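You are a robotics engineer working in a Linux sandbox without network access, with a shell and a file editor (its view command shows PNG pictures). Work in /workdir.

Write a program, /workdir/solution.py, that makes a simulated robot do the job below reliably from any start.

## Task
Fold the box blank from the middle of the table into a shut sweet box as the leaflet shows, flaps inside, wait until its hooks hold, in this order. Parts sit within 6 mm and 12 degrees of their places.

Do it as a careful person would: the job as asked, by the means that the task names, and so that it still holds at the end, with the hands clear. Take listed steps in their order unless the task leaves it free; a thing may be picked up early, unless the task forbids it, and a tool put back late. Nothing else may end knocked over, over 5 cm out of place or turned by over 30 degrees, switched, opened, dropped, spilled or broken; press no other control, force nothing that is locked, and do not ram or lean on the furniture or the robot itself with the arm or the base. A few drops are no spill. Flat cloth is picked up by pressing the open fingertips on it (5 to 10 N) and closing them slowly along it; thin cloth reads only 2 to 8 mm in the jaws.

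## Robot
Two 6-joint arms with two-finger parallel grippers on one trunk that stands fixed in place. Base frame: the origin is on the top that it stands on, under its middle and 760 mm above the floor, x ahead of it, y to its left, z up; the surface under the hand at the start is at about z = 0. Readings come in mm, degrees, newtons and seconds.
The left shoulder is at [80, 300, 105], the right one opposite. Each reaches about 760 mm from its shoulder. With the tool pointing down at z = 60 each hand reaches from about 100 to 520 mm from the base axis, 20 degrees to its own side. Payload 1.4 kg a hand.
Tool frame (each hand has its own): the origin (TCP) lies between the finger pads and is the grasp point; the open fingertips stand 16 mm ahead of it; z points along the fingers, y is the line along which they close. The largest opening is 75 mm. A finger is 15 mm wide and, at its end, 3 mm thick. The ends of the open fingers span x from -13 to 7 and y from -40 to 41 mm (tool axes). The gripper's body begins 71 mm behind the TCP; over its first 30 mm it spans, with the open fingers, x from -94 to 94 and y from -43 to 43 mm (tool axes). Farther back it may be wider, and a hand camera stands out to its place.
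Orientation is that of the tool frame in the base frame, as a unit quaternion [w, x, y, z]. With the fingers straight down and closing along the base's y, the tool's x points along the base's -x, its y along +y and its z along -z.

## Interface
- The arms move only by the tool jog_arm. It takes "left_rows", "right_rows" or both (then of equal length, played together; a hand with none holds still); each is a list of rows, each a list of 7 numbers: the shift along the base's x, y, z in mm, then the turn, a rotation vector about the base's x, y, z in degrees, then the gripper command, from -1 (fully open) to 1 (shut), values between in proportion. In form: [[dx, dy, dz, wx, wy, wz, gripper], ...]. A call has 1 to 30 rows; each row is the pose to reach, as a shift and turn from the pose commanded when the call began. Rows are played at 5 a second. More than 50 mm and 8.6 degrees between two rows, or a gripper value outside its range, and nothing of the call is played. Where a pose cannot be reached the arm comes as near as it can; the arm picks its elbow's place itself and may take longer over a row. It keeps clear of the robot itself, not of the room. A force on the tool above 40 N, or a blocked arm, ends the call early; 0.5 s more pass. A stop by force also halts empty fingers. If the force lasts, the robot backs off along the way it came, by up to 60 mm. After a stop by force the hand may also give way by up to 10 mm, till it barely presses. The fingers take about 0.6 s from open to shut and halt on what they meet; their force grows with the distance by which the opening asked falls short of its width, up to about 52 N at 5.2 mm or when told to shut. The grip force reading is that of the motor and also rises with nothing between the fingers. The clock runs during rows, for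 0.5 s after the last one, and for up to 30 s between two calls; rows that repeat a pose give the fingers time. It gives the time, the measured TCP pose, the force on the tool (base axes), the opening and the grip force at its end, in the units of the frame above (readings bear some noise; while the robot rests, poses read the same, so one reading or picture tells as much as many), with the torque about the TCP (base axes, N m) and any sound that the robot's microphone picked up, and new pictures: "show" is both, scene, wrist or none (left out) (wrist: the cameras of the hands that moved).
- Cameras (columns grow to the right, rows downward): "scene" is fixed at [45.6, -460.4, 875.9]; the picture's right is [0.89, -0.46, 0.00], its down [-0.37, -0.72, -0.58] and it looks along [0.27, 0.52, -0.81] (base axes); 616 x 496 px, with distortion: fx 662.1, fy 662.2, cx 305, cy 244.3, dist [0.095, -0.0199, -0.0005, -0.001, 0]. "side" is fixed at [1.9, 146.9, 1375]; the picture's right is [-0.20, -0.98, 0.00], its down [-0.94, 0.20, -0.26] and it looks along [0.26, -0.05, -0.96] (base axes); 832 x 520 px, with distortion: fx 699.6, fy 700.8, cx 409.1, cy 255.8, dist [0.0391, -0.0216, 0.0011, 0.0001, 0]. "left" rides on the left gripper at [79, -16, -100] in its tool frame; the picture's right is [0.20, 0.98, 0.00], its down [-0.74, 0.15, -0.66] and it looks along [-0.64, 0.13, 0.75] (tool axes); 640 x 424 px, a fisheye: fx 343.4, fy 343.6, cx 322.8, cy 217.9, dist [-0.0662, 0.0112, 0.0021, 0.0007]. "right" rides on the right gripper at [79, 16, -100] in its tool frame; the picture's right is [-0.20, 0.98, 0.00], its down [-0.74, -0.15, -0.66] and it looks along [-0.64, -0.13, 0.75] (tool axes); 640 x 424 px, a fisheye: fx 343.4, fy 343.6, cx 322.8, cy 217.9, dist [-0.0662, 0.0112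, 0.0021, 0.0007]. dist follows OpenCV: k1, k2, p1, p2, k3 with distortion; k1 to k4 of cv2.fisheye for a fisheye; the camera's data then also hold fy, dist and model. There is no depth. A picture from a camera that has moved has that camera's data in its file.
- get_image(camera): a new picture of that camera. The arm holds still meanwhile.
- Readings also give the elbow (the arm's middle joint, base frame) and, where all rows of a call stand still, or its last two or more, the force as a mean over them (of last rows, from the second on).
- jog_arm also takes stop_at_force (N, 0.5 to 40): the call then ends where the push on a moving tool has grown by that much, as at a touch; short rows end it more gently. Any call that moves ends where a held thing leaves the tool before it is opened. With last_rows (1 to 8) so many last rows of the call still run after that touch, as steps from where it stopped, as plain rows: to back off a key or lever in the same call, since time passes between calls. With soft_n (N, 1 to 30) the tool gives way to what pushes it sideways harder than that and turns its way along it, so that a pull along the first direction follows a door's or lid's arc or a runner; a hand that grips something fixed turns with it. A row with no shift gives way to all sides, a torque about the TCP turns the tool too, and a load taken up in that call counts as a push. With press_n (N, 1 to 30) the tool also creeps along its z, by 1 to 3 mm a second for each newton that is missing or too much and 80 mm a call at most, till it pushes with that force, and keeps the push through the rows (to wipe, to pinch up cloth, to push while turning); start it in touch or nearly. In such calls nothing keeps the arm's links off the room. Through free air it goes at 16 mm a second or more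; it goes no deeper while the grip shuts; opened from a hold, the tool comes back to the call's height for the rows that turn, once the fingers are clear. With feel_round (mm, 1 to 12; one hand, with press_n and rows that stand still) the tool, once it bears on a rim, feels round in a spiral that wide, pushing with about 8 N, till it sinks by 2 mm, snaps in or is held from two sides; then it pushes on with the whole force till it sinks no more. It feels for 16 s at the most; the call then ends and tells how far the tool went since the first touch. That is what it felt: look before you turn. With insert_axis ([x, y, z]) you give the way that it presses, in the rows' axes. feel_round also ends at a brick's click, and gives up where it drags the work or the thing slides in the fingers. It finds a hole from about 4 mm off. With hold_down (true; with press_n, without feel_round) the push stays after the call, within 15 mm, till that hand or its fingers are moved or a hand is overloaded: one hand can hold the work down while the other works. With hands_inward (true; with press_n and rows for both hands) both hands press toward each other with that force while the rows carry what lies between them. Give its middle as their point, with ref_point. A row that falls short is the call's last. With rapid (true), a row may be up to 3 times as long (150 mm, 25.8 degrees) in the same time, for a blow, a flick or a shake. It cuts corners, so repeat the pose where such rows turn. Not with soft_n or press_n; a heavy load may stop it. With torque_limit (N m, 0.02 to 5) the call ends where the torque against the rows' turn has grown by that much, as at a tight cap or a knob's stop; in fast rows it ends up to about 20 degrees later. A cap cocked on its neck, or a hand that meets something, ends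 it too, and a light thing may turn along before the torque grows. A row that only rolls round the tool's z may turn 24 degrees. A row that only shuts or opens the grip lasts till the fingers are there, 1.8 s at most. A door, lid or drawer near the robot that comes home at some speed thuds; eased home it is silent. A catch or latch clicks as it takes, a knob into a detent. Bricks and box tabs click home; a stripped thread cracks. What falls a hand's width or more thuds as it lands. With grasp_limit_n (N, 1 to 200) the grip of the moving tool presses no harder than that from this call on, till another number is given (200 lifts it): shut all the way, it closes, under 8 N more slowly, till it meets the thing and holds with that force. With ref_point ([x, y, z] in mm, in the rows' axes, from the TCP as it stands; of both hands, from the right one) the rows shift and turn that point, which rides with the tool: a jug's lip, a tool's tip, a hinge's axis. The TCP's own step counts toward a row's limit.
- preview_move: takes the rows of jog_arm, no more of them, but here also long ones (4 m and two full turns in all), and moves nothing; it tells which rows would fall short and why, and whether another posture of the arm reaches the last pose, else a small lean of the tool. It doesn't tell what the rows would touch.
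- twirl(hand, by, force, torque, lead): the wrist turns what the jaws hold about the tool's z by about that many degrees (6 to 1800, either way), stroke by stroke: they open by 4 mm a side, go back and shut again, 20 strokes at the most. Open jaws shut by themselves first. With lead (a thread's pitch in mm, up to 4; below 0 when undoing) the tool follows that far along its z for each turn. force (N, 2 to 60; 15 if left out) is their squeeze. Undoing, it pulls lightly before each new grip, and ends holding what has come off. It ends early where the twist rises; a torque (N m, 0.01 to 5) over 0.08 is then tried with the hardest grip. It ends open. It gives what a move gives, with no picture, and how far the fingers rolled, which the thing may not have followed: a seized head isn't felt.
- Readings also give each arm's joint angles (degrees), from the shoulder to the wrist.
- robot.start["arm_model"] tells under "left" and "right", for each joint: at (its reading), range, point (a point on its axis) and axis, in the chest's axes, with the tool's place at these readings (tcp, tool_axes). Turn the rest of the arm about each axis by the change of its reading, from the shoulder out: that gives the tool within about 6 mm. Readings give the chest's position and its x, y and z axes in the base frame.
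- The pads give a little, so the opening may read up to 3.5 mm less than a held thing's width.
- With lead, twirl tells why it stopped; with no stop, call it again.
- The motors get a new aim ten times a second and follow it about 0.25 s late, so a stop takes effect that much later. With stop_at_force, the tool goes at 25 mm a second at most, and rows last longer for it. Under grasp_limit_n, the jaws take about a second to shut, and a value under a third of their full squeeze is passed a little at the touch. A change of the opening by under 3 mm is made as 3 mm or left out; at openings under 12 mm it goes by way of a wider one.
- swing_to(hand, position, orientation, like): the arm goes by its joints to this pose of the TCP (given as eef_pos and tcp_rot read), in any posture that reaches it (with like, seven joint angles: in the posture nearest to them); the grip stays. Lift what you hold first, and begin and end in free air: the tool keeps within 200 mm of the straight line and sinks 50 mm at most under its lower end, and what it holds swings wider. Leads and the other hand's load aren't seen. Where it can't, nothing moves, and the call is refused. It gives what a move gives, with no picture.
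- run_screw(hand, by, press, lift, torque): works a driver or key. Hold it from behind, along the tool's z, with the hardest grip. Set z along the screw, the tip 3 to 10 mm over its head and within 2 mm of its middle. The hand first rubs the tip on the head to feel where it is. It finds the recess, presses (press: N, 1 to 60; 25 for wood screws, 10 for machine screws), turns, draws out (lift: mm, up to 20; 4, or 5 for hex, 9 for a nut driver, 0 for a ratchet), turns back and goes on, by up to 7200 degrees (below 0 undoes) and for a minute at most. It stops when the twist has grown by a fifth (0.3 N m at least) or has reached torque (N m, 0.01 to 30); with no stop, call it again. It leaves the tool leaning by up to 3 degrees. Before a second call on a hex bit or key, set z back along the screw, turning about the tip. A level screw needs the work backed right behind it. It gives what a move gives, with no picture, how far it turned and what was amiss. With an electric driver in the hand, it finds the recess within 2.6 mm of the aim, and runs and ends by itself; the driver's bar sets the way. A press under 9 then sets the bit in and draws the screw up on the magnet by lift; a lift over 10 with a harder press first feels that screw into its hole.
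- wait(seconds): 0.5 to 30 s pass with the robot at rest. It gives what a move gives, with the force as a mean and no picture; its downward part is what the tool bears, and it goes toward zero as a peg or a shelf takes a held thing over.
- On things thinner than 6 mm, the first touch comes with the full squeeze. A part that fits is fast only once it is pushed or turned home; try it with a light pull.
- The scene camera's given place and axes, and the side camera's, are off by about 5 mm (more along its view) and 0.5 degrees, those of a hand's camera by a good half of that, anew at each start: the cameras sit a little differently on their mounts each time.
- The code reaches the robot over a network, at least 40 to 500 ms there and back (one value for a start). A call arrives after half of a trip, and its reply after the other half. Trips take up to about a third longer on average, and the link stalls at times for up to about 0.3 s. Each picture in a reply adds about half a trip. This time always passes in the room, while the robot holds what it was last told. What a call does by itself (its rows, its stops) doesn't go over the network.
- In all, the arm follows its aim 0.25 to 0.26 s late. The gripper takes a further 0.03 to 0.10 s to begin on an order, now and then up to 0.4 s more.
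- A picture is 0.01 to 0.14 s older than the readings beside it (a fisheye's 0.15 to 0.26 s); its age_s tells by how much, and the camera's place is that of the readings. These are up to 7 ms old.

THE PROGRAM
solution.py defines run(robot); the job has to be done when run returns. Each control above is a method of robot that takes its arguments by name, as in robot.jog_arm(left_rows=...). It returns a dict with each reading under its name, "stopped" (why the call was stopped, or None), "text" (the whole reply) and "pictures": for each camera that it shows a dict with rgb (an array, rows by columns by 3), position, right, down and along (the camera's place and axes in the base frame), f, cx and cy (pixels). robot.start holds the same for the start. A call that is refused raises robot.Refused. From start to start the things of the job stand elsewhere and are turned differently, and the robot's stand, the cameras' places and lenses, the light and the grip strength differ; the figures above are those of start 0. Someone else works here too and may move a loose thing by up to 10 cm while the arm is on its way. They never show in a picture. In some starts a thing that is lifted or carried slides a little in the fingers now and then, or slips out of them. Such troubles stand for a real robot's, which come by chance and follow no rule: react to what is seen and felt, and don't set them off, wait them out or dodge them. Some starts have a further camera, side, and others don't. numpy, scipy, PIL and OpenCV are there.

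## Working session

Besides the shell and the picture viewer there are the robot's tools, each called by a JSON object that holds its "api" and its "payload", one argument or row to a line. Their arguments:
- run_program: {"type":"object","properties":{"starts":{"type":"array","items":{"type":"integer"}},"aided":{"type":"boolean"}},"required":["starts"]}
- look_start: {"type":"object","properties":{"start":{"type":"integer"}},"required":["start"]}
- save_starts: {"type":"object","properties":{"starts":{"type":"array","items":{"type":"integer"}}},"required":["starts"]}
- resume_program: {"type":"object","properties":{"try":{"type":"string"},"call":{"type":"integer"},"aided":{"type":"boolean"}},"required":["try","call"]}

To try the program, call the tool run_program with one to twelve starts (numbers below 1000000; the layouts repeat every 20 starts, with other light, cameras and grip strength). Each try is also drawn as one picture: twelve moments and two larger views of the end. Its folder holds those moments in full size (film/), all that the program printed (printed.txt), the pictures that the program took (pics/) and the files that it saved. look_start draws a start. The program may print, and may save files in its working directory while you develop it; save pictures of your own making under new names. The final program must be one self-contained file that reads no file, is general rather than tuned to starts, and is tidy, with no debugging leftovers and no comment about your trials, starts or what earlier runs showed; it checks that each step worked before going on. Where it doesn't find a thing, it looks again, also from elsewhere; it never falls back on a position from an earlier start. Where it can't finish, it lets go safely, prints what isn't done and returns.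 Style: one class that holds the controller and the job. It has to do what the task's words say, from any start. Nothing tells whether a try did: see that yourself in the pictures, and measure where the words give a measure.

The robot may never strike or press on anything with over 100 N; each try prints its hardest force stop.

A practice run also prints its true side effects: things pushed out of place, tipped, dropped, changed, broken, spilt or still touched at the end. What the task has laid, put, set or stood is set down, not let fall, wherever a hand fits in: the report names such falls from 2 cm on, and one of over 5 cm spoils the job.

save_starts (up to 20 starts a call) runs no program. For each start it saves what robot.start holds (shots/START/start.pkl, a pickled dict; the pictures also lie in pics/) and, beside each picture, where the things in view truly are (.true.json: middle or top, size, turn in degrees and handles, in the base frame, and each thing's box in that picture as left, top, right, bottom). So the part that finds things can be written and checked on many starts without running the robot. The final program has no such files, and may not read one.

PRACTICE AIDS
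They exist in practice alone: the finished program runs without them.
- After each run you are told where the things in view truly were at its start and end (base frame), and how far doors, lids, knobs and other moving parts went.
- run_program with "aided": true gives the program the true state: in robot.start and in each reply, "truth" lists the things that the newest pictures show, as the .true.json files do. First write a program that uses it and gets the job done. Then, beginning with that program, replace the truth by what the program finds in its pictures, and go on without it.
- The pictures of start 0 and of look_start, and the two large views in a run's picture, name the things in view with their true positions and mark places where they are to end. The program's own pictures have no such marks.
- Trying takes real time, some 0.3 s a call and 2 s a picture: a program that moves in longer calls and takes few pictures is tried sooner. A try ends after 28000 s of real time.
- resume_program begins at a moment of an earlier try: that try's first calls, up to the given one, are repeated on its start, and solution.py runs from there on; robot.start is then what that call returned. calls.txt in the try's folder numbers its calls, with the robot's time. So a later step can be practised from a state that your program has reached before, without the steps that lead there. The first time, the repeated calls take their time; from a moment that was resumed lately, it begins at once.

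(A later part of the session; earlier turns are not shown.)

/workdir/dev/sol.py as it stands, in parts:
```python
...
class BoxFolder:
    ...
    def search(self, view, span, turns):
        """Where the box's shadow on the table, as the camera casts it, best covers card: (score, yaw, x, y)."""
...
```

View /workdir/runs/037_start0/film.png

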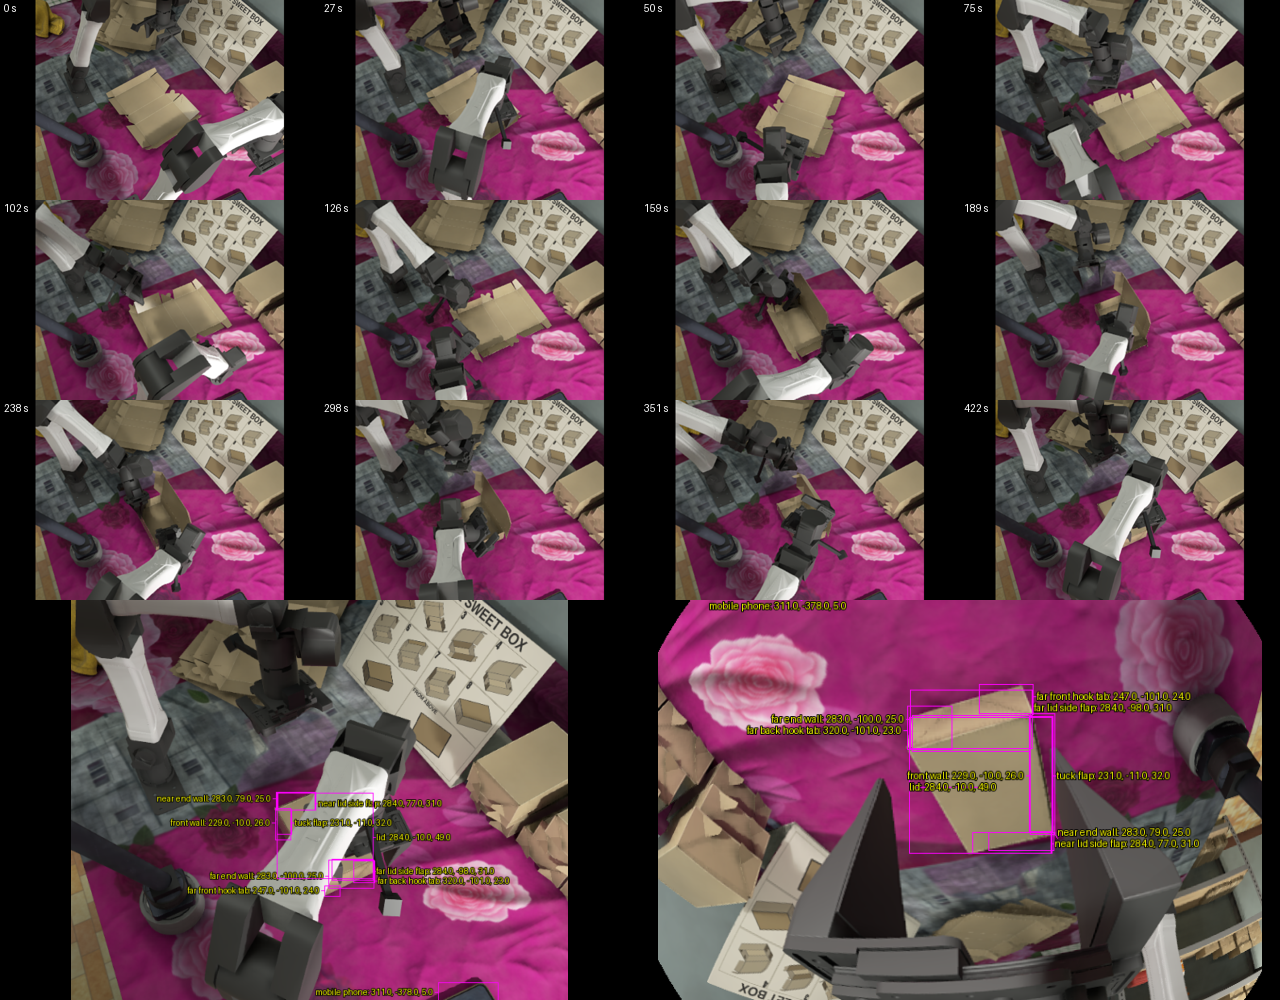

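```bash
cd /workdir; grep "^==" runs/037_start0/full.txt | cut -c1-170
```

```text
== #3 t=4 overlook:804/travel:706 290 -10 1 y9 t0 cornerL=42 tuck=34 sideL=32 lid=1 bhookL=62 back=-1 cornerR=16 sideR=34 bhookR=24 endL=38
== #4 t=8 overlook:804/travel:706 290 -10 1 y9 t0 fhookL=20 front=52 fhookR=10 endR=24
== #7   seen 0.91 find:831/survey:811 cornerR=30(16)
== #8 t=14 overlook:804/travel:706 290 -10 1 y9 t0 
== #9 t=16 overlook:804/travel:706 290 -10 1 y9 t0 
== #12   seen 0.86 find:831/survey:811 
== #13 t=27 park:783/travel:706 290 -10 1 y9 t0 
== #14 t=30 take:759/travel:706 290 -10 1 y9 t0 
== #16   seen 0.93 carry_along:858/take:760 
== #17 t=39 carry_along:858/take:761 290 -10 1 y9 t0 
== #18 t=40 carry_along:858/take:762 289 -8 1 y9 t0 front=58
== #19 t=41 carry_along:859/swing:770 290 -8 1 y9 t0 front=68 fhookL=18
== #20 t=44 bring_home:876/carry_along:861 241 -31 2 y-49 t1 
== #21 t=46 carry_along:865/swing:770 243 -30 1 y-50 t0 front=51
== #22 t=49 carry_along:866/let_go:779 243 -30 1 y-50 t0 
== #24   seen 0.90 bring_home:876/carry_along:869 
== #25 t=52 park:783/travel:706 243 -30 1 y-50 t0 
== #26 t=58 take:759/travel:706 243 -30 1 y-50 t0 
== #28   seen 0.94 carry_along:858/take:760 
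== #29 t=62 carry_along:858/take:761 243 -30 1 y-50 t0 
== #30 t=64 carry_along:858/take:762 243 -28 1 y-50 t0 front=58
== #31 t=65 carry_along:859/swing:770 243 -28 1 y-50 t0 front=67
== #32 t=67 bring_home:876/carry_along:861 270 -20 2 y-90 t1 back=1
== #33 t=69 carry_along:865/swing:770 273 -21 1 y-90 t0 front=51
== #34 t=71 carry_along:866/let_go:779 273 -21 1 y-90 t1 
== #36   seen 0.86 bring_home:876/carry_along:869 
== #37 t=75 overlook:804/travel:706 273 -21 1 y-90 t1 
== #38 t=78 overlook:804/travel:706 273 -21 1 y-90 t1 
== #41   seen 0.90 bring_home:875/survey:811 
== #42 t=83 overlook:804/travel:706 273 -21 1 y-90 t1 
== #43 t=85 overlook:804/travel:706 273 -21 1 y-90 t1 
== #46   seen 0.93 bring_home:875/survey:811 
== #47 t=91 take:759/travel:706 273 -21 1 y-90 t1 
== #48 t=94 take:759/travel:706 273 -21 1 y-90 t1 
== #51   seen 0.90 raise_walls:884/take:760 
== #52 t=100 raise_walls:884/take:761 273 -21 1 y-90 t1 
== #53 t=102 raise_walls:884/take:762 273 -21 2 y-91 t0 endR=34 endL=48
== #54 t=105 raise_walls:885/swing:770 273 -21 2 y-91 t1 endR=90 endL=91
== #55 t=107 raise_walls:886/swing:770 273 -21 2 y-91 t0 endR=52
== #56 t=110 raise_walls:887/let_go:779 273 -21 1 y-90 t0 endR=43
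== #57 t=114 take:759/travel:706 273 -21 1 y-90 t0 
== #59   seen 0.90 raise_walls:890/take:760 
== #60 t=118 raise_walls:890/take:761 273 -21 1 y-90 t0 
== #61 t=119 raise_walls:890/take:762 273 -21 1 y-90 t0 front=58
== #62 t=121 raise_walls:892/swing:770 273 -21 1 y-91 t0 front=90 fhookR=2 bhookL=60 tuck=32
== #63 t=124 raise_walls:893/swing:770 273 -21 1 y-91 t0 front=55
== #64 t=126 raise_walls:894/let_go:779 273 -21 1 y-91 t0 
== #65 t=130 take:759/travel:706 273 -21 1 y-90 t0 
== #67   seen 0.93 raise_back:909/take:760 
== #68 t=134 raise_back:909/take:761 273 -21 1 y-90 t0 sideR=32 endR=41
== #69 t=136 raise_back:909/take:762 273 -22 1 y-90 t0 sideR=43
== #70 t=137 raise_walls:896/raise_back:910 273 -22 1 y-90 t0 endL=83 sideL=30
== #71 t=140 raise_walls:896/raise_back:911 273 -22 1 y-90 t0 endL=88
== #72 t=142 raise_back:912/swing:770 273 -22 1 y-90 t0 sideR=36 back=44
== #73 t=144 raise_walls:896/raise_back:915 273 -22 1 y-90 t0 sideR=40 back=42
== #74 t=146 raise_walls:896/raise_back:916 273 -22 1 y-90 t0 sideR=51 back=38
== #75 t=148 raise_walls:896/raise_back:917 275 -21 1 y-89 t0 sideR=37 lid=8
== #76 t=150 raise_back:918/swing:770 276 -21 2 y-88 t1 sideR=27 bhookR=1 back=91 endR=38 lid=-8
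== #77 t=151 raise_walls:896/raise_back:920 277 -21 1 y-88 t1 lid=-6
== #78 t=154 raise_walls:896/raise_back:923 268 -13 1 y-90 t0 sideR=23 front=53
== #79 t=155 hook:936/travel:706 268 -13 1 y-90 t0 
== #81   seen 0.67 raise_walls:897/hook:937 
== #82 t=159 raise_walls:897/hook:939 268 -12 1 y-90 t0 bhookL=58 tuck=30
== #83 t=162 raise_walls:897/hook:940 267 -11 1 y-91 t0 bhookL=91
== #84 t=165 raise_walls:897/hook:941 267 -11 1 y-91 t0 
== #86   seen 0.56 raise_walls:897/hook:944 bhookL=95(89)
== #87 t=169 raise_walls:898/let_go:779 267 -11 1 y-91 t0 bhookL=89
== #90   seen 0.60 _run_code:88/raise_walls:900 
== #91 t=177 hook_end:992/travel:706 267 -11 1 y-91 t0 
== #92 t=179 take:759/travel:706 267 -11 1 y-91 t0 
== #94   seen 0.83 hook_end:993/take:760 
== #95 t=184 hook_end:993/take:761 267 -11 1 y-91 t0 
== #96 t=185 hook_end:993/take:762 269 -10 1 y-91 t0 front=59
== #97 t=187 hook_end:994/swing:770 270 -10 1 y-92 t0 front=90
== #99   seen 0.82 hook_left_end:1006/hook_end:997 
== #100 t=191 hook_end:1001/wipe_front_tab:964 270 -10 1 y-92 t0 
== #101 t=195 hook_end:1001/wipe_front_tab:965 270 -11 1 y-92 t0 fhookL=90 endL=90
== #102 t=197 hook_end:1001/wipe_front_tab:967 270 -11 1 y-92 t0 fhookL=46 sideR=21
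== #103 t=202 hook:936/travel:706 270 -11 1 y-92 t0 
== #105   seen 0.88 hook_end:1002/hook:937 
== #106 t=206 hook_end:1002/hook:939 270 -11 1 y-92 t0 
== #107 t=209 hook_end:1002/hook:940 270 -10 1 y-91 t0 fhookL=90
== #108 t=212 hook_end:1002/hook:941 270 -10 1 y-91 t0 sideL=28
== #110   seen 0.92 hook_end:1002/hook:944 
== #111 t=216 hook_end:1003/let_go:779 270 -10 1 y-91 t0 
== #112 t=218 hook_end:992/travel:706 270 -10 1 y-91 t0 
== #113 t=222 take:759/travel:706 270 -10 1 y-91 t0 
== #115   seen 0.60 hook_end:993/take:760 
== #116 t=226 hook_end:993/take:761 270 -10 1 y-91 t0 
== #117 t=228 hook_end:993/take:762 270 -10 1 y-91 t0 
== #118 t=228 hook_end:994/swing:770 270 -10 1 y-91 t0 
== #120   seen 0.71 hook_right_end:1009/hook_end:997 
== #121 t=232 hook_end:1001/wipe_front_tab:960 270 -10 1 y-91 t0 tuck=28
== #122 t=235 hook_end:1001/wipe_front_tab:961 270 -10 1 y-91 t0 endR=89 bhookR=6
== #123 t=238 hook_end:1001/wipe_front_tab:965 271 -10 1 y-91 t0 fhookR=90
== #124 t=241 hook_end:1001/wipe_front_tab:967 271 -10 1 y-91 t0 fhookR=42
== #125 t=245 hook:936/travel:706 271 -10 1 y-91 t0 
== #127   seen 0.77 hook_end:1002/hook:937 
== #128 t=249 hook_end:1002/hook:939 271 -10 1 y-91 t0 
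== #129 t=252 hook_end:1002/hook:940 271 -11 1 y-91 t0 fhookR=91
== #130 t=255 hook_end:1002/hook:941 271 -11 1 y-91 t0 cornerL=40
== #132   seen 0.78 hook_end:1002/hook:944 
== #133 t=263 wipe_back_tab:980/travel:706 271 -11 1 y-91 t0 
== #135   seen 0.71 hook_end:1001/wipe_back_tab:981 
== #136 t=267 hook_end:1001/wipe_back_tab:983 271 -11 1 y-91 t0 
== #137 t=271 hook_end:1001/wipe_back_tab:984 271 -10 1 y-91 t0 bhookR=90
== #138 t=273 hook_end:1001/wipe_back_tab:985 270 -10 1 y-91 t0 bhookR=46
== #139 t=280 hook:936/travel:706 270 -10 1 y-91 t0 tuck=26
== #141   seen 0.68 hook_end:1002/hook:937 tuck=31(26)
== #142 t=284 hook_end:1002/hook:939 270 -10 1 y-91 t0 sideL=26
== #143 t=288 hook_end:1002/hook:940 272 -11 1 y-91 t0 bhookR=91 fhookR=88
== #144 t=290 hook_end:1002/hook:941 271 -11 1 y-91 t0 
== #146   seen 0.64 hook_end:1002/hook:944 tuck=31(25)
== #147 t=295 hook_end:1003/let_go:779 271 -11 1 y-91 t0 sideR=19
== #148 t=298 take:759/travel:706 271 -11 1 y-91 t0 
== #149 t=301 take:759/travel:706 271 -11 1 y-91 t0 
== #152   seen 0.80 fold_corner_tabs:1016/take:760 tuck=31(25)
== #153 t=305 fold_corner_tabs:1016/take:761 271 -11 1 y-91 t0 
== #154 t=307 fold_corner_tabs:1016/take:762 275 -9 1 y-91 t1 tuck=29
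== #155 t=310 fold_corner_tabs:1017/swing:770 277 -7 2 y-92 t1 cornerL=116 cornerR=38
== #156 t=314 fold_corner_tabs:1018/swing:770 279 -12 1 y-91 t0 cornerL=60 cornerR=115 tuck=27 lid=-3
== #157 t=317 fold_corner_tabs:1019/swing:770 278 -10 1 y-92 t0 cornerR=59
== #158 t=320 fold_corner_tabs:1020/let_go:779 278 -10 1 y-91 t0 
== #161   seen 0.76 _run_code:88/fold_corner_tabs:1023 
== #162 t=325 fold_tuck_flap:1028/travel:706 278 -10 1 y-91 t0 
== #163 t=329 take:759/travel:706 278 -10 1 y-91 t0 
== #165   seen 0.77 fold_tuck_flap:1029/take:760 
== #166 t=333 fold_tuck_flap:1029/take:761 278 -10 1 y-91 t0 
== #167 t=334 fold_tuck_flap:1029/take:762 279 -10 1 y-91 t0 
== #168 t=338 fold_tuck_flap:1032/swing:770 280 -9 1 y-92 t1 tuck=91 sideL=22
== #169 t=340 fold_tuck_flap:1033/swing:770 280 -9 1 y-91 t0 tuck=56
== #170 t=342 fold_tuck_flap:1034/let_go:779 280 -9 1 y-91 t0 tuck=46
== #173   seen 0.79 _run_code:88/fold_tuck_flap:1037 
== #174 t=351 fold_side_flaps:1051/travel:706 280 -9 1 y-91 t0 
== #175 t=357 fold_side_flaps:1051/travel:706 280 -9 1 y-91 t0 
== #178   seen 0.83 _run_code:88/fold_side_flaps:1052 
== #179 t=362 _run_code:88/fold_side_flaps:1054 280 -9 1 y-91 t0 
== #180 t=366 _run_code:88/fold_side_flaps:1055 281 -9 1 y-91 t0 sideL=98 sideR=98 cornerR=99 cornerL=98
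== #181 t=371 _run_code:88/fold_side_flaps:1058 282 -9 1 y-91 t0 sideL=95 sideR=96 cornerL=95 lid=39
== #182 t=373 _run_code:88/fold_side_flaps:1060 282 -9 1 y-91 t0 cornerR=88 cornerL=88 sideL=88 sideR=88 lid=36
== #185   seen 0.60 _run_code:88/fold_side_flaps:1064 
== #186 t=379 shut_lid:1077/travel:706 282 -9 1 y-91 t0 
== #187 t=381 _run_code:88/shut_lid:1078 282 -9 1 y-91 t0 
== #188 t=384 shut_lid:1079/travel:706 282 -9 1 y-91 t0 
== #189 t=388 _run_code:88/shut_lid:1080 282 -9 1 y-91 t0 tuck=48 lid=63
== #190 t=391 _run_code:88/shut_lid:1081 284 -9 1 y-91 t0 tuck=102 lid=73
== #191 t=393 _run_code:88/shut_lid:1083 284 -9 1 y-91 t0 lid=82
== #192 t=395 _run_code:88/shut_lid:1085 283 -10 1 y-90 t0 tuck=94
== #193 t=397 _run_code:88/shut_lid:1086 283 -10 1 y-90 t0 
== #194 t=399 _run_code:88/shut_lid:1087 283 -10 1 y-90 t0 
== #195 t=401 _run_code:88/shut_lid:1088 283 -10 1 y-90 t0 tuck=86 lid=92
== #196 t=404 _run_code:88/shut_lid:1089 283 -10 1 y-90 t0 
== #198 t=410 overlook:804/travel:706 283 -10 1 y-90 t0 
== #199 t=412 overlook:804/travel:706 283 -10 1 y-90 t0 
== #202   seen 0.91 shut_lid:1094/survey:811 sideR=80(89) tuck=69(86) sideL=78(89)
== #203 t=417 overlook:804/travel:706 283 -10 1 y-90 t0 
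== #204 t=419 overlook:804/travel:706 283 -10 1 y-90 t0 
== #207   seen 0.78 shut_lid:1094/survey:811 sideR=80(89) sideL=77(89) tuck=68(86)
== #207 HALT step 6: the crease "tuck" is seen at 68 degrees only
== END cornerR=89 sideR=89 tuck=86 cornerL=89 sideL=89 lid=92 bhookL=88 back=90 bhookR=89 endL=90 fhookL=89 front=89 fhookR=89 endR=90
```

```bash
cd /workdir; cat > tmp/cmp.py <<'E'
"""compact per-run digest: only notable lines"""
import sys,re,glob
pat=sys.argv[1]; key=sys.argv[2] if len(sys.argv)>2 else None
for d in sorted(glob.glob(f'/workdir/runs/{pat}')):
    L=[l.rstrip() for l in open(d+'/full.txt')]
    print('---',d.split('/')[-1])
    if key:
        for l in L:
            if l.startswith('==') and re.search(key,l): print(re.sub(r'_run_code:88/|:\d+/travel:\d+','',l[3:150]))
    else:
        seen=[(float(l.split()[3]),l.split()[1]) for l in L if l.startswith('==') and ' seen ' in l and 'HALT' not in l]
        print(' min seen',sorted(seen)[:3])
        for l in L:
            if 'HALT' in l or 'END' in l or l.startswith('    >') : print(' ',l[:200])
E
python tmp/cmp.py '037*' | cut -c1-220 | sort | uniq -c | sort -rn | head -30; python tmp/cmp.py '037_start1' '.' | sed -n 1,60p
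```

```text
     51       > heard: thud
     12       > heard: thud, thud
      8       > heard: thud, thud, thud, thud
      1 --- 037_start4
      1 --- 037_start12
      1 --- 037_start1
      1 --- 037_start0
      1  min seen [(0.56, '#86'), (0.6, '#115'), (0.6, '#185')]
      1  min seen [(0.52, '#115'), (0.54, '#161'), (0.59, '#135')]
      1  min seen [(0.49, '#127'), (0.49, '#158'), (0.6, '#197')]
      1  min seen [(0.45, '#115'), (0.51, '#120'), (0.58, '#99')]
      1   == END fhookR=89 cornerL=89 sideL=89 tuck=85 lid=93 bhookL=89 back=90 front=89 cornerR=89 sideR=89 endL=90 endR=90 fhookL=89 bhookR=89
      1   == END cornerR=89 sideR=89 tuck=86 cornerL=89 sideL=89 lid=92 bhookL=88 back=90 bhookR=89 endL=90 fhookL=89 front=89 fhookR=89 endR=90
      1   == END cornerR=89 cornerL=89 tuck=86 sideL=89 lid=92 bhookL=89 back=90 sideR=89 fhookR=89 front=89 fhookL=89 endL=90 endR=90 bhookR=89
      1   == END cornerR=89 cornerL=89 sideL=89 tuck=87 lid=91 bhookL=88 back=90 front=89 sideR=89 fhookR=89 endL=90 bhookR=89 fhookL=89 endR=90
      1   == #219 HALT step 6: the crease "tuck" is seen at 65 degrees only
      1   == #207 HALT step 6: the crease "tuck" is seen at 68 degrees only
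      1   == #207 HALT step 6: the crease "sideL" is seen at 77 degrees only
      1   == #207 HALT step 6: the crease "sideL" is seen at 76 degrees only
--- 037_start1
#3 t=4 overlook 290 -60 1 y9 t0 cornerL=42 tuck=34 sideL=32 lid=1 bhookL=62 back=-1 cornerR=16 sideR=34 fhookR=10 front=52
#4 t=7 overlook 290 -60 1 y9 t0 fhookL=20 endL=38 endR=24 bhookR=24
#7   seen 0.90 find:831/survey:811 cornerR=25(16)
#8 t=13 overlook 290 -60 1 y9 t0
#9 t=14 overlook 290 -60 1 y9 t0
#12   seen 0.87 find:831/survey:811
#13 t=24 park 290 -60 1 y9 t0
#14 t=27 take 290 -60 1 y9 t0
#16   seen 0.93 carry_along:858/take:760
#17 t=35 carry_along:858/take:761 290 -60 1 y9 t0
#18 t=37 carry_along:858/take:762 290 -58 1 y9 t0 front=58
#19 t=38 carry_along:859/swing:770 290 -58 1 y9 t0 front=67
#20 t=41 bring_home:876/carry_along:861 244 -48 2 y-49 t1 fhookL=18 back=1
#21 t=42 carry_along:865/swing:770 246 -48 1 y-49 t0 front=50
#22 t=44 carry_along:866/let_go:779 246 -48 1 y-49 t0
#24   seen 0.92 bring_home:876/carry_along:869
#25 t=47 park 246 -48 1 y-49 t0
#26 t=53 take 246 -48 1 y-49 t0
#28   seen 0.91 carry_along:858/take:760
#29 t=57 carry_along:858/take:761 246 -48 1 y-49 t0
#30 t=58 carry_along:858/take:762 249 -45 1 y-49 t0 front=57
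#31 t=59 carry_along:859/swing:770 248 -44 1 y-49 t0 front=67
#32 t=61 bring_home:876/carry_along:861 246 -36 1 y-66 t0
#33 t=62 carry_along:865/swing:770 250 -35 1 y-66 t0 front=49
#34 t=64 carry_along:866/let_go:779 250 -35 1 y-66 t0
#36   seen 0.93 bring_home:876/carry_along:869
#37 t=67 park 250 -35 1 y-66 t0
#38 t=68 take 250 -35 1 y-66 t0
#40   seen 0.91 carry_along:858/take:760
#41 t=72 carry_along:858/take:761 250 -35 1 y-66 t0
#42 t=74 carry_along:858/take:762 251 -33 2 y-66 t0 front=56
#43 t=74 carry_along:859/swing:770 251 -33 1 y-66 t0 front=67
#44 t=76 bring_home:876/carry_along:861 273 -21 2 y-90 t1
#45 t=78 carry_along:865/swing:770 273 -20 1 y-90 t0 front=51
#46 t=80 carry_along:866/let_go:779 273 -20 1 y-90 t0
#48   seen 0.91 bring_home:876/carry_along:869
#49 t=83 overlook 273 -20 1 y-90 t0
#50 t=86 overlook 273 -20 1 y-90 t0
#53   seen 0.91 bring_home:875/survey:811
#54 t=90 overlook 273 -20 1 y-90 t0
#55 t=92 overlook 273 -20 1 y-90 t0
#58   seen 0.89 bring_home:875/survey:811
#59 t=98 take 273 -20 1 y-90 t0
#60 t=101 take 273 -20 1 y-90 t0
#63   seen 0.87 raise_walls:884/take:760
#64 t=105 raise_walls:884/take:761 273 -20 1 y-90 t0
#65 t=107 raise_walls:884/take:762 274 -21 4 y-90 t0 endR=34 endL=47
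#66 t=109 raise_walls:885/swing:770 274 -19 4 y-91 t1 endR=89 endL=92
#67 t=112 raise_walls:886/swing:770 274 -20 4 y-91 t1 endR=51
#68 t=114 raise_walls:887/let_go:779 274 -20 2 y-90 t1 endR=42
#69 t=118 take 275 -20 2 y-90 t1
#71   seen 0.84 raise_walls:890/take:760
#72 t=121 raise_walls:890/take:761 275 -20 2 y-90 t1 tuck=32
#73 t=123 raise_walls:890/take:762 275 -20 2 y-90 t1 endL=90 front=57 bhookL=60
#74 t=124 raise_walls:892/swing:770 275 -19 2 y-90 t1 front=90 fhookR=1
#75 t=127 raise_walls:893/swing:770 274 -19 2 y-90 t1 front=55
#76 t=129 raise_walls:894/let_go:779 275 -19 2 y-90 t1
#77 t=133 take 275 -19 2 y-90 t1
#79   seen 0.93 raise_back:909/take:760
```

```bash
cd /workdir; python tmp/cmp.py '037*' 'raise_back|raise_walls:897|fold_side|shut_lid:10[89]|tuck_flap:103' | grep -v "^#.* t=[0-9]* [a-z_:0-9/]* [-0-9]* [-0-9]* [-0-9]* y[-0-9]* t[0-9]*$" | cut -c1-130
```

```text
--- 037_start0
#67   seen 0.93 raise_back:909/take:760
#68 t=134 raise_back:909/take:761 273 -21 1 y-90 t0 sideR=32 endR=41
#69 t=136 raise_back:909/take:762 273 -22 1 y-90 t0 sideR=43
#70 t=137 raise_walls:896/raise_back:910 273 -22 1 y-90 t0 endL=83 sideL=30
#71 t=140 raise_walls:896/raise_back:911 273 -22 1 y-90 t0 endL=88
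#72 t=142 raise_back:912/swing:770 273 -22 1 y-90 t0 sideR=36 back=44
#73 t=144 raise_walls:896/raise_back:915 273 -22 1 y-90 t0 sideR=40 back=42
#74 t=146 raise_walls:896/raise_back:916 273 -22 1 y-90 t0 sideR=51 back=38
#75 t=148 raise_walls:896/raise_back:917 275 -21 1 y-89 t0 sideR=37 lid=8
#76 t=150 raise_back:918/swing:770 276 -21 2 y-88 t1 sideR=27 bhookR=1 back=91 endR=38 lid=-8
#77 t=151 raise_walls:896/raise_back:920 277 -21 1 y-88 t1 lid=-6
#78 t=154 raise_walls:896/raise_back:923 268 -13 1 y-90 t0 sideR=23 front=53
#81   seen 0.67 raise_walls:897/hook:937
#82 t=159 raise_walls:897/hook:939 268 -12 1 y-90 t0 bhookL=58 tuck=30
#83 t=162 raise_walls:897/hook:940 267 -11 1 y-91 t0 bhookL=91
#86   seen 0.56 raise_walls:897/hook:944 bhookL=95(89)
#168 t=338 fold_tuck_flap:1032/swing:770 280 -9 1 y-92 t1 tuck=91 sideL=22
#169 t=340 fold_tuck_flap:1033/swing:770 280 -9 1 y-91 t0 tuck=56
#170 t=342 fold_tuck_flap:1034/let_go:779 280 -9 1 y-91 t0 tuck=46
#173   seen 0.79 fold_tuck_flap:1037
#178   seen 0.83 fold_side_flaps:1052
#180 t=366 fold_side_flaps:1055 281 -9 1 y-91 t0 sideL=98 sideR=98 cornerR=99 cornerL=98
#181 t=371 fold_side_flaps:1058 282 -9 1 y-91 t0 sideL=95 sideR=96 cornerL=95 lid=39
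#182 t=373 fold_side_flaps:1060 282 -9 1 y-91 t0 cornerR=88 cornerL=88 sideL=88 sideR=88 lid=36
#185   seen 0.60 fold_side_flaps:1064
#189 t=388 shut_lid:1080 282 -9 1 y-91 t0 tuck=48 lid=63
#190 t=391 shut_lid:1081 284 -9 1 y-91 t0 tuck=102 lid=73
#191 t=393 shut_lid:1083 284 -9 1 y-91 t0 lid=82
#192 t=395 shut_lid:1085 283 -10 1 y-90 t0 tuck=94
#195 t=401 shut_lid:1088 283 -10 1 y-90 t0 tuck=86 lid=92
#202   seen 0.91 shut_lid:1094/survey:811 sideR=80(89) tuck=69(86) sideL=78(89)
#207   seen 0.78 shut_lid:1094/survey:811 sideR=80(89) sideL=77(89) tuck=68(86)
--- 037_start1
#79   seen 0.93 raise_back:909/take:760
#80 t=136 raise_back:909/take:761 275 -19 2 y-90 t1 sideR=32 endR=40
#81 t=138 raise_back:909/take:762 275 -20 2 y-90 t0 sideR=44 sideL=30
#82 t=139 raise_walls:896/raise_back:910 275 -20 1 y-90 t0 endL=83
#83 t=142 raise_walls:896/raise_back:911 275 -20 1 y-90 t0 endL=86
#84 t=144 raise_back:912/swing:770 275 -20 1 y-90 t0 sideR=35 back=43
#85 t=145 raise_walls:896/raise_back:915 275 -20 1 y-90 t0 sideR=40 back=41
#86 t=147 raise_walls:896/raise_back:916 275 -20 1 y-90 t0 sideR=43
#87 t=148 raise_walls:896/raise_back:917 275 -19 1 y-90 t0 sideR=36 lid=5
#88 t=151 raise_back:918/swing:770 276 -19 1 y-89 t0 sideR=24 endL=89 bhookL=53 bhookR=1 back=91 endR=37 lid=-7
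#89 t=152 raise_walls:896/raise_back:920 276 -19 1 y-89 t0 lid=-5
#93   seen 0.73 raise_walls:897/hook:937
#94 t=159 raise_walls:897/hook:939 273 -16 1 y-90 t0 tuck=30
#95 t=162 raise_walls:897/hook:940 274 -14 1 y-91 t0 sideR=22 bhookL=91
#98   seen 0.69 raise_walls:897/hook:944 bhookL=95(89)
#180 t=322 fold_tuck_flap:1032/swing:770 289 -16 1 y-90 t1 tuck=92 cornerL=56 sideL=20
#181 t=323 fold_tuck_flap:1033/swing:770 289 -16 1 y-90 t0 tuck=55
#182 t=326 fold_tuck_flap:1034/let_go:779 289 -16 1 y-90 t0 tuck=46
#185   seen 0.75 fold_tuck_flap:1037
#190   seen 0.85 fold_side_flaps:1052
#192 t=347 fold_side_flaps:1055 291 -17 1 y-90 t0 sideL=99 sideR=100 cornerR=101 cornerL=99
#193 t=351 fold_side_flaps:1058 289 -16 1 y-90 t0 sideL=95 sideR=94 cornerR=96 cornerL=95 lid=36
#194 t=354 fold_side_flaps:1060 289 -16 1 y-90 t0 cornerL=88 cornerR=88 sideL=88 sideR=88
#197   seen 0.60 fold_side_flaps:1064
#201 t=368 shut_lid:1080 289 -16 1 y-90 t0 lid=62
#202 t=371 shut_lid:1081 290 -16 1 y-90 t0 tuck=82 lid=74
#203 t=373 shut_lid:1083 291 -17 1 y-89 t0 tuck=102 lid=76
#204 t=375 shut_lid:1085 290 -19 1 y-88 t0 tuck=95
#206 t=378 shut_lid:1087 290 -19 1 y-88 t0 lid=78
#207 t=380 shut_lid:1088 290 -19 1 y-88 t0 tuck=86 lid=92
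#214   seen 0.87 shut_lid:1094/survey:811 sideL=74(89) sideR=80(89) tuck=66(86)
#219   seen 0.73 shut_lid:1094/survey:811 sideL=73(89) sideR=73(89) tuck=65(86)
--- 037_start12
#67   seen 0.93 raise_back:909/take:760
#68 t=116 raise_back:909/take:761 282 -13 1 y-90 t0 endR=40
#69 t=117 raise_back:909/take:762 282 -13 1 y-90 t0 sideR=43
#70 t=118 raise_walls:896/raise_back:910 282 -13 1 y-90 t0 endL=84
#71 t=121 raise_walls:896/raise_back:911 282 -13 1 y-90 t0 endL=89
#72 t=123 raise_back:912/swing:770 282 -13 1 y-90 t0 sideR=35 back=42
#73 t=124 raise_walls:896/raise_back:915 282 -13 1 y-90 t0 sideR=39 back=40 sideL=30
#74 t=126 raise_walls:896/raise_back:916 282 -13 1 y-90 t0 sideR=44
#75 t=127 raise_walls:896/raise_back:917 282 -13 1 y-89 t0 sideR=36 lid=6
#76 t=130 raise_back:918/swing:770 283 -12 1 y-89 t0 sideR=25 bhookR=1 back=91 endR=37 lid=-8
#77 t=130 raise_walls:896/raise_back:920 283 -12 1 y-89 t0 lid=-6
#81   seen 0.74 raise_walls:897/hook:937
#83 t=140 raise_walls:897/hook:940 282 -9 1 y-90 t0 bhookL=91
#86   seen 0.72 raise_walls:897/hook:944 bhookL=94(89)
#168 t=294 fold_tuck_flap:1032/swing:770 304 -5 1 y-90 t0 cornerR=58 tuck=93 sideR=19 cornerL=56 sideL=18
#169 t=296 fold_tuck_flap:1033/swing:770 305 -5 1 y-90 t0 tuck=55
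#170 t=298 fold_tuck_flap:1034/let_go:779 305 -5 1 y-90 t0 tuck=47
#173   seen 0.71 fold_tuck_flap:1037
#178   seen 0.80 fold_side_flaps:1052
#180 t=318 fold_side_flaps:1055 307 -6 1 y-90 t0 sideL=103 sideR=101 cornerR=101 cornerL=104 lid=1
#181 t=322 fold_side_flaps:1058 306 -7 1 y-90 t0 sideR=94 sideL=92 cornerR=96 cornerL=91 lid=35
#182 t=324 fold_side_flaps:1060 306 -6 1 y-90 t0 cornerL=88 cornerR=88 sideR=88 sideL=88
#185   seen 0.66 fold_side_flaps:1064
#189 t=338 shut_lid:1080 306 -6 1 y-90 t0 tuck=50 lid=62
#190 t=341 shut_lid:1081 307 -5 1 y-90 t1 tuck=102 lid=72
#191 t=343 shut_lid:1083 308 -6 1 y-90 t0 lid=81
#192 t=345 shut_lid:1085 306 -7 1 y-90 t0 tuck=94
#195 t=350 shut_lid:1088 306 -7 1 y-90 t0 tuck=87 lid=91
#202   seen 0.75 shut_lid:1094/survey:811 sideL=78(89) sideR=79(89) tuck=67(87)
#207   seen 0.67 shut_lid:1094/survey:811 sideR=74(89) sideL=77(89) tuck=111(87)
--- 037_start4
#67   seen 0.90 raise_back:909/take:760
#68 t=121 raise_back:909/take:761 274 -11 1 y-90 t0 endR=40
#69 t=123 raise_back:909/take:762 274 -11 1 y-89 t0 sideR=43
#70 t=124 raise_walls:896/raise_back:910 274 -11 1 y-89 t0 endL=82
#71 t=126 raise_walls:896/raise_back:911 274 -11 1 y-89 t0 endL=86
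#72 t=129 raise_back:912/swing:770 274 -12 1 y-89 t0 sideR=35 back=43 sideL=30
#73 t=130 raise_walls:896/raise_back:915 274 -12 1 y-89 t0 sideR=40
#74 t=131 raise_walls:896/raise_back:916 274 -12 1 y-89 t0 sideR=45 back=40
#75 t=133 raise_walls:896/raise_back:917 275 -11 1 y-89 t0 sideR=36 lid=5
#76 t=135 raise_back:918/swing:770 275 -11 1 y-88 t0 sideR=25 endL=89 bhookL=53 bhookR=0 endR=38 back=91 lid=-7
#78 t=138 raise_walls:896/raise_back:923 273 -8 1 y-89 t0 lid=-5
#81   seen 0.64 raise_walls:897/hook:937
#83 t=146 raise_walls:897/hook:940 271 -4 1 y-91 t0 bhookL=91 sideR=21 fhookR=20
#84 t=149 raise_walls:897/hook:941 271 -4 1 y-91 t0 front=53 fhookR=1
#86   seen 0.69 raise_walls:897/hook:944 bhookL=95(89)
#168 t=304 fold_tuck_flap:1032/swing:770 277 -4 2 y-91 t1 tuck=92 cornerL=57 sideL=20
#169 t=305 fold_tuck_flap:1033/swing:770 277 -3 1 y-91 t0 tuck=56
#170 t=308 fold_tuck_flap:1034/let_go:779 277 -3 1 y-91 t0 tuck=46
#173   seen 0.72 fold_tuck_flap:1037
#174 t=315 fold_side_flaps 277 -3 1 y-91 t0 fhookR=20
#175 t=321 fold_side_flaps 277 -3 1 y-91 t0 fhookR=89
#178   seen 0.75 fold_side_flaps:1052
#179 t=325 fold_side_flaps:1054 277 -3 1 y-91 t0 fhookR=20
#180 t=329 fold_side_flaps:1055 278 -3 1 y-90 t0 sideL=99 sideR=97 cornerR=98 cornerL=100
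#181 t=334 fold_side_flaps:1058 277 -4 1 y-91 t0 sideL=95 sideR=94 cornerR=95 cornerL=95 fhookR=89 lid=36
#182 t=336 fold_side_flaps:1060 277 -3 1 y-91 t0 cornerR=88 cornerL=88 sideR=88 sideL=88
#185   seen 0.60 fold_side_flaps:1064
#189 t=350 shut_lid:1080 277 -3 1 y-91 t0 tuck=48 lid=63
#190 t=353 shut_lid:1081 277 -4 1 y-91 t0 tuck=83 back=89 lid=75
#191 t=354 shut_lid:1083 278 -5 1 y-90 t0 tuck=102 lid=78
#192 t=356 shut_lid:1085 276 -6 1 y-90 t0 tuck=95
#195 t=362 shut_lid:1088 276 -6 1 y-90 t0 tuck=85 lid=93
#202   seen 0.64 shut_lid:1094/survey:811 sideL=76(89) sideR=79(89) tuck=94(85)
#207   seen 0.62 shut_lid:1094/survey:811 sideR=79(89) sideL=76(89) tuck=103(85)
```

```bash
cd /workdir; grep -A1 -B0 "heard" runs/037_start0/full.txt | grep -v "^--" | cut -c1-110 | head -50; for s in 0 1 4 12; do echo start $s; grep -A1 "shut_lid:108[0138]" runs/037_start$s/full.txt | cut -c1-260 | grep -v "^--"; done
```

```text
    > heard: thud, thud
== #54 t=105 raise_walls:885/swing:770 273 -21 2 y-91 t1 endR=90 endL=91
    > heard: thud
== #62 t=121 raise_walls:892/swing:770 273 -21 1 y-91 t0 front=90 fhookR=2 bhookL=60 tuck=32
    > heard: thud
== #76 t=150 raise_back:918/swing:770 276 -21 2 y-88 t1 sideR=27 bhookR=1 back=91 endR=38 lid=-8
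    > heard: thud
== #83 t=162 raise_walls:897/hook:940 267 -11 1 y-91 t0 bhookL=91
    > heard: thud
== #97 t=187 hook_end:994/swing:770 270 -10 1 y-92 t0 front=90
    > heard: thud
== #101 t=195 hook_end:1001/wipe_front_tab:965 270 -11 1 y-92 t0 fhookL=90 endL=90
    > heard: thud
== #107 t=209 hook_end:1002/hook:940 270 -10 1 y-91 t0 fhookL=90
    > heard: thud
== #123 t=238 hook_end:1001/wipe_front_tab:965 271 -10 1 y-91 t0 fhookR=90
    > heard: thud
== #129 t=252 hook_end:1002/hook:940 271 -11 1 y-91 t0 fhookR=91
    > heard: thud
== #137 t=271 hook_end:1001/wipe_back_tab:984 271 -10 1 y-91 t0 bhookR=90
    > heard: thud
== #143 t=288 hook_end:1002/hook:940 272 -11 1 y-91 t0 bhookR=91 fhookR=88
    > heard: thud
== #155 t=310 fold_corner_tabs:1017/swing:770 277 -7 2 y-92 t1 cornerL=116 cornerR=38
    > heard: thud, thud
== #156 t=314 fold_corner_tabs:1018/swing:770 279 -12 1 y-91 t0 cornerL=60 cornerR=115 tuck=27 lid=-3
    > heard: thud
== #157 t=317 fold_corner_tabs:1019/swing:770 278 -10 1 y-92 t0 cornerR=59
    > heard: thud
== #168 t=338 fold_tuck_flap:1032/swing:770 280 -9 1 y-92 t1 tuck=91 sideL=22
    > heard: thud, thud, thud, thud
== #180 t=366 _run_code:88/fold_side_flaps:1055 281 -9 1 y-91 t0 sideL=98 sideR=98 cornerR=99 cornerL=98
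    > heard: thud, thud, thud, thud
== #182 t=373 _run_code:88/fold_side_flaps:1060 282 -9 1 y-91 t0 cornerR=88 cornerL=88 sideL=88 sideR=88 lid=3
    > heard: thud
== #190 t=391 _run_code:88/shut_lid:1081 284 -9 1 y-91 t0 tuck=102 lid=73
    > heard: thud, thud
== #195 t=401 _run_code:88/shut_lid:1088 283 -10 1 y-90 t0 tuck=86 lid=92
start 0
== #189 t=388 _run_code:88/shut_lid:1080 282 -9 1 y-91 t0 tuck=48 lid=63
      | r at [ -0.1 -61.   95. ] err [-0.1 -0.5  0. ] [0.1 0.1 0.2] F [-1.1  2.1  1.1] w 0.0
== #190 t=391 _run_code:88/shut_lid:1081 284 -9 1 y-91 t0 tuck=102 lid=73
      | r at [  0.6 -48.8  67.3] err [ 0.6 -8.6 -4.2] [-2.  -0.2  1.2] F [ 2.7 -6.1 -1.4] w 0.0 | l at [-24.6  67.3   8.1] err [0.4 9.3 1.1] [ 1.9 -0.3 -0.2] F [1.6 5.6 0.2] w 0.0
== #191 t=393 _run_code:88/shut_lid:1083 284 -9 1 y-91 t0 lid=82
      | r at [  0.3 -51.   51.3] err [ 0.3 -8.8 -4.3] [-2.1 -0.4  1.5] F [-2.1 -2.3  1.1] w 0.0
== #195 t=401 _run_code:88/shut_lid:1088 283 -10 1 y-90 t0 tuck=86 lid=92
      | r at [  0.2 -42.3  50.7] err [ 0.3 -0.1  0.1] [-0.   0.1  0.2] F [ 0.8 -0.3  0.8] w 0.0
start 1
== #201 t=368 _run_code:88/shut_lid:1080 289 -16 1 y-90 t0 lid=62
      | r at [  0.6 -61.4  96.3] err [ 0.4 -0.7  0.7] [ 0.3 -0.2  0.2] F [-1.6  2.   1. ] w 0.0
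== #202 t=371 _run_code:88/shut_lid:1081 290 -16 1 y-90 t0 tuck=82 lid=74
      | r at [ -1.5 -50.6  69.4] err [ -1.8 -10.3  -2.1] [-2.   0.2  1.5] F [ 2.8 -6.1  0.8] w 0.0 | l at [-23.6  67.9   7.2] err [1.4 9.9 0.2] [ 2.3 -0.4 -0.2] F [1.4 5.8 0.4] w 0.0
== #203 t=373 _run_code:88/shut_lid:1083 291 -17 1 y-89 t0 tuck=102 lid=76
      | r at [ -3.5 -51.1  54.4] err [-3.7 -8.9 -1.2] [-1.9  0.7  1.7] F [ 0.3 -1.6  2.1] w 0.0
== #207 t=380 _run_code:88/shut_lid:1088 290 -19 1 y-88 t0 tuck=86 lid=92
      | r at [  0.7 -42.8  50.7] err [ 0.6 -0.6  0.1] [-0.  -0.  -0.2] F [-0.1 -0.3  0.7] w 0.0
start 4
== #189 t=350 _run_code:88/shut_lid:1080 277 -3 1 y-91 t0 tuck=48 lid=63
      | r at [ -0.3 -60.7  95.6] err [-0.4 -0.3  0.3] [-0.1 -0.1  0.3] F [-0.   0.8  1.2] w 0.0
== #190 t=353 _run_code:88/shut_lid:1081 277 -4 1 y-91 t0 tuck=83 back=89 lid=75
      | r at [ -2.4 -50.1  68.9] err [-2.4 -9.9 -2.7] [-2.2  0.3  1.7] F [ 2.8 -6.1  1.3] w 0.0 | l at [-24.4  69.    6.5] err [ 0.6 11.  -0.4] [ 2.1 -0.  -0.2] F [1.  7.  0.1] w 0.0
== #191 t=354 _run_code:88/shut_lid:1083 278 -5 1 y-90 t0 tuck=102 lid=78
      | r at [ -3.7 -50.7  54.4] err [-3.8 -8.5 -1.2] [-2.   0.7  1.7] F [ 0.2 -2.9  1.9] w 0.0
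== #195 t=362 _run_code:88/shut_lid:1088 276 -6 1 y-90 t0 tuck=85 lid=93
      | r at [ -0.2 -42.3  50.7] err [-0.2 -0.2  0.1] [-0.3  0.   0.1] F [1.  0.3 1.8] w 0.0
start 12
== #189 t=338 _run_code:88/shut_lid:1080 306 -6 1 y-90 t0 tuck=50 lid=62
      | r at [  1.  -59.7  95.2] err [0.8 0.6 0. ] [0.4 0.  0.1] F [-2.8  2.5 -0.3] w 0.0
== #190 t=341 _run_code:88/shut_lid:1081 307 -5 1 y-90 t1 tuck=102 lid=72
      | r at [ -0.8 -48.4  69.7] err [-1.  -8.3 -1.9] [-2.   0.2  1.3] F [ 2.5 -5.5 -0.6] w 0.0 | l at [-24.1  67.9   6.7] err [ 0.9  9.9 -0.2] [ 2.3 -0.1 -0.3] F [-1.1  3.7 -0.2] w 0.0
== #191 t=343 _run_code:88/shut_lid:1083 308 -6 1 y-90 t0 lid=81
      | r at [  0.3 -51.3  51.8] err [ 0.2 -9.2 -3.8] [-2.1 -0.2  1.4] F [ 1.6 -2.3  1.1] w 0.0
== #195 t=350 _run_code:88/shut_lid:1088 306 -7 1 y-90 t0 tuck=87 lid=91
      | r at [  0.1 -42.   51.4] err [-0.   0.1  0.8] [-0.   0.3 -0.1] F [0.1 0.1 0.9] w 0.0
```

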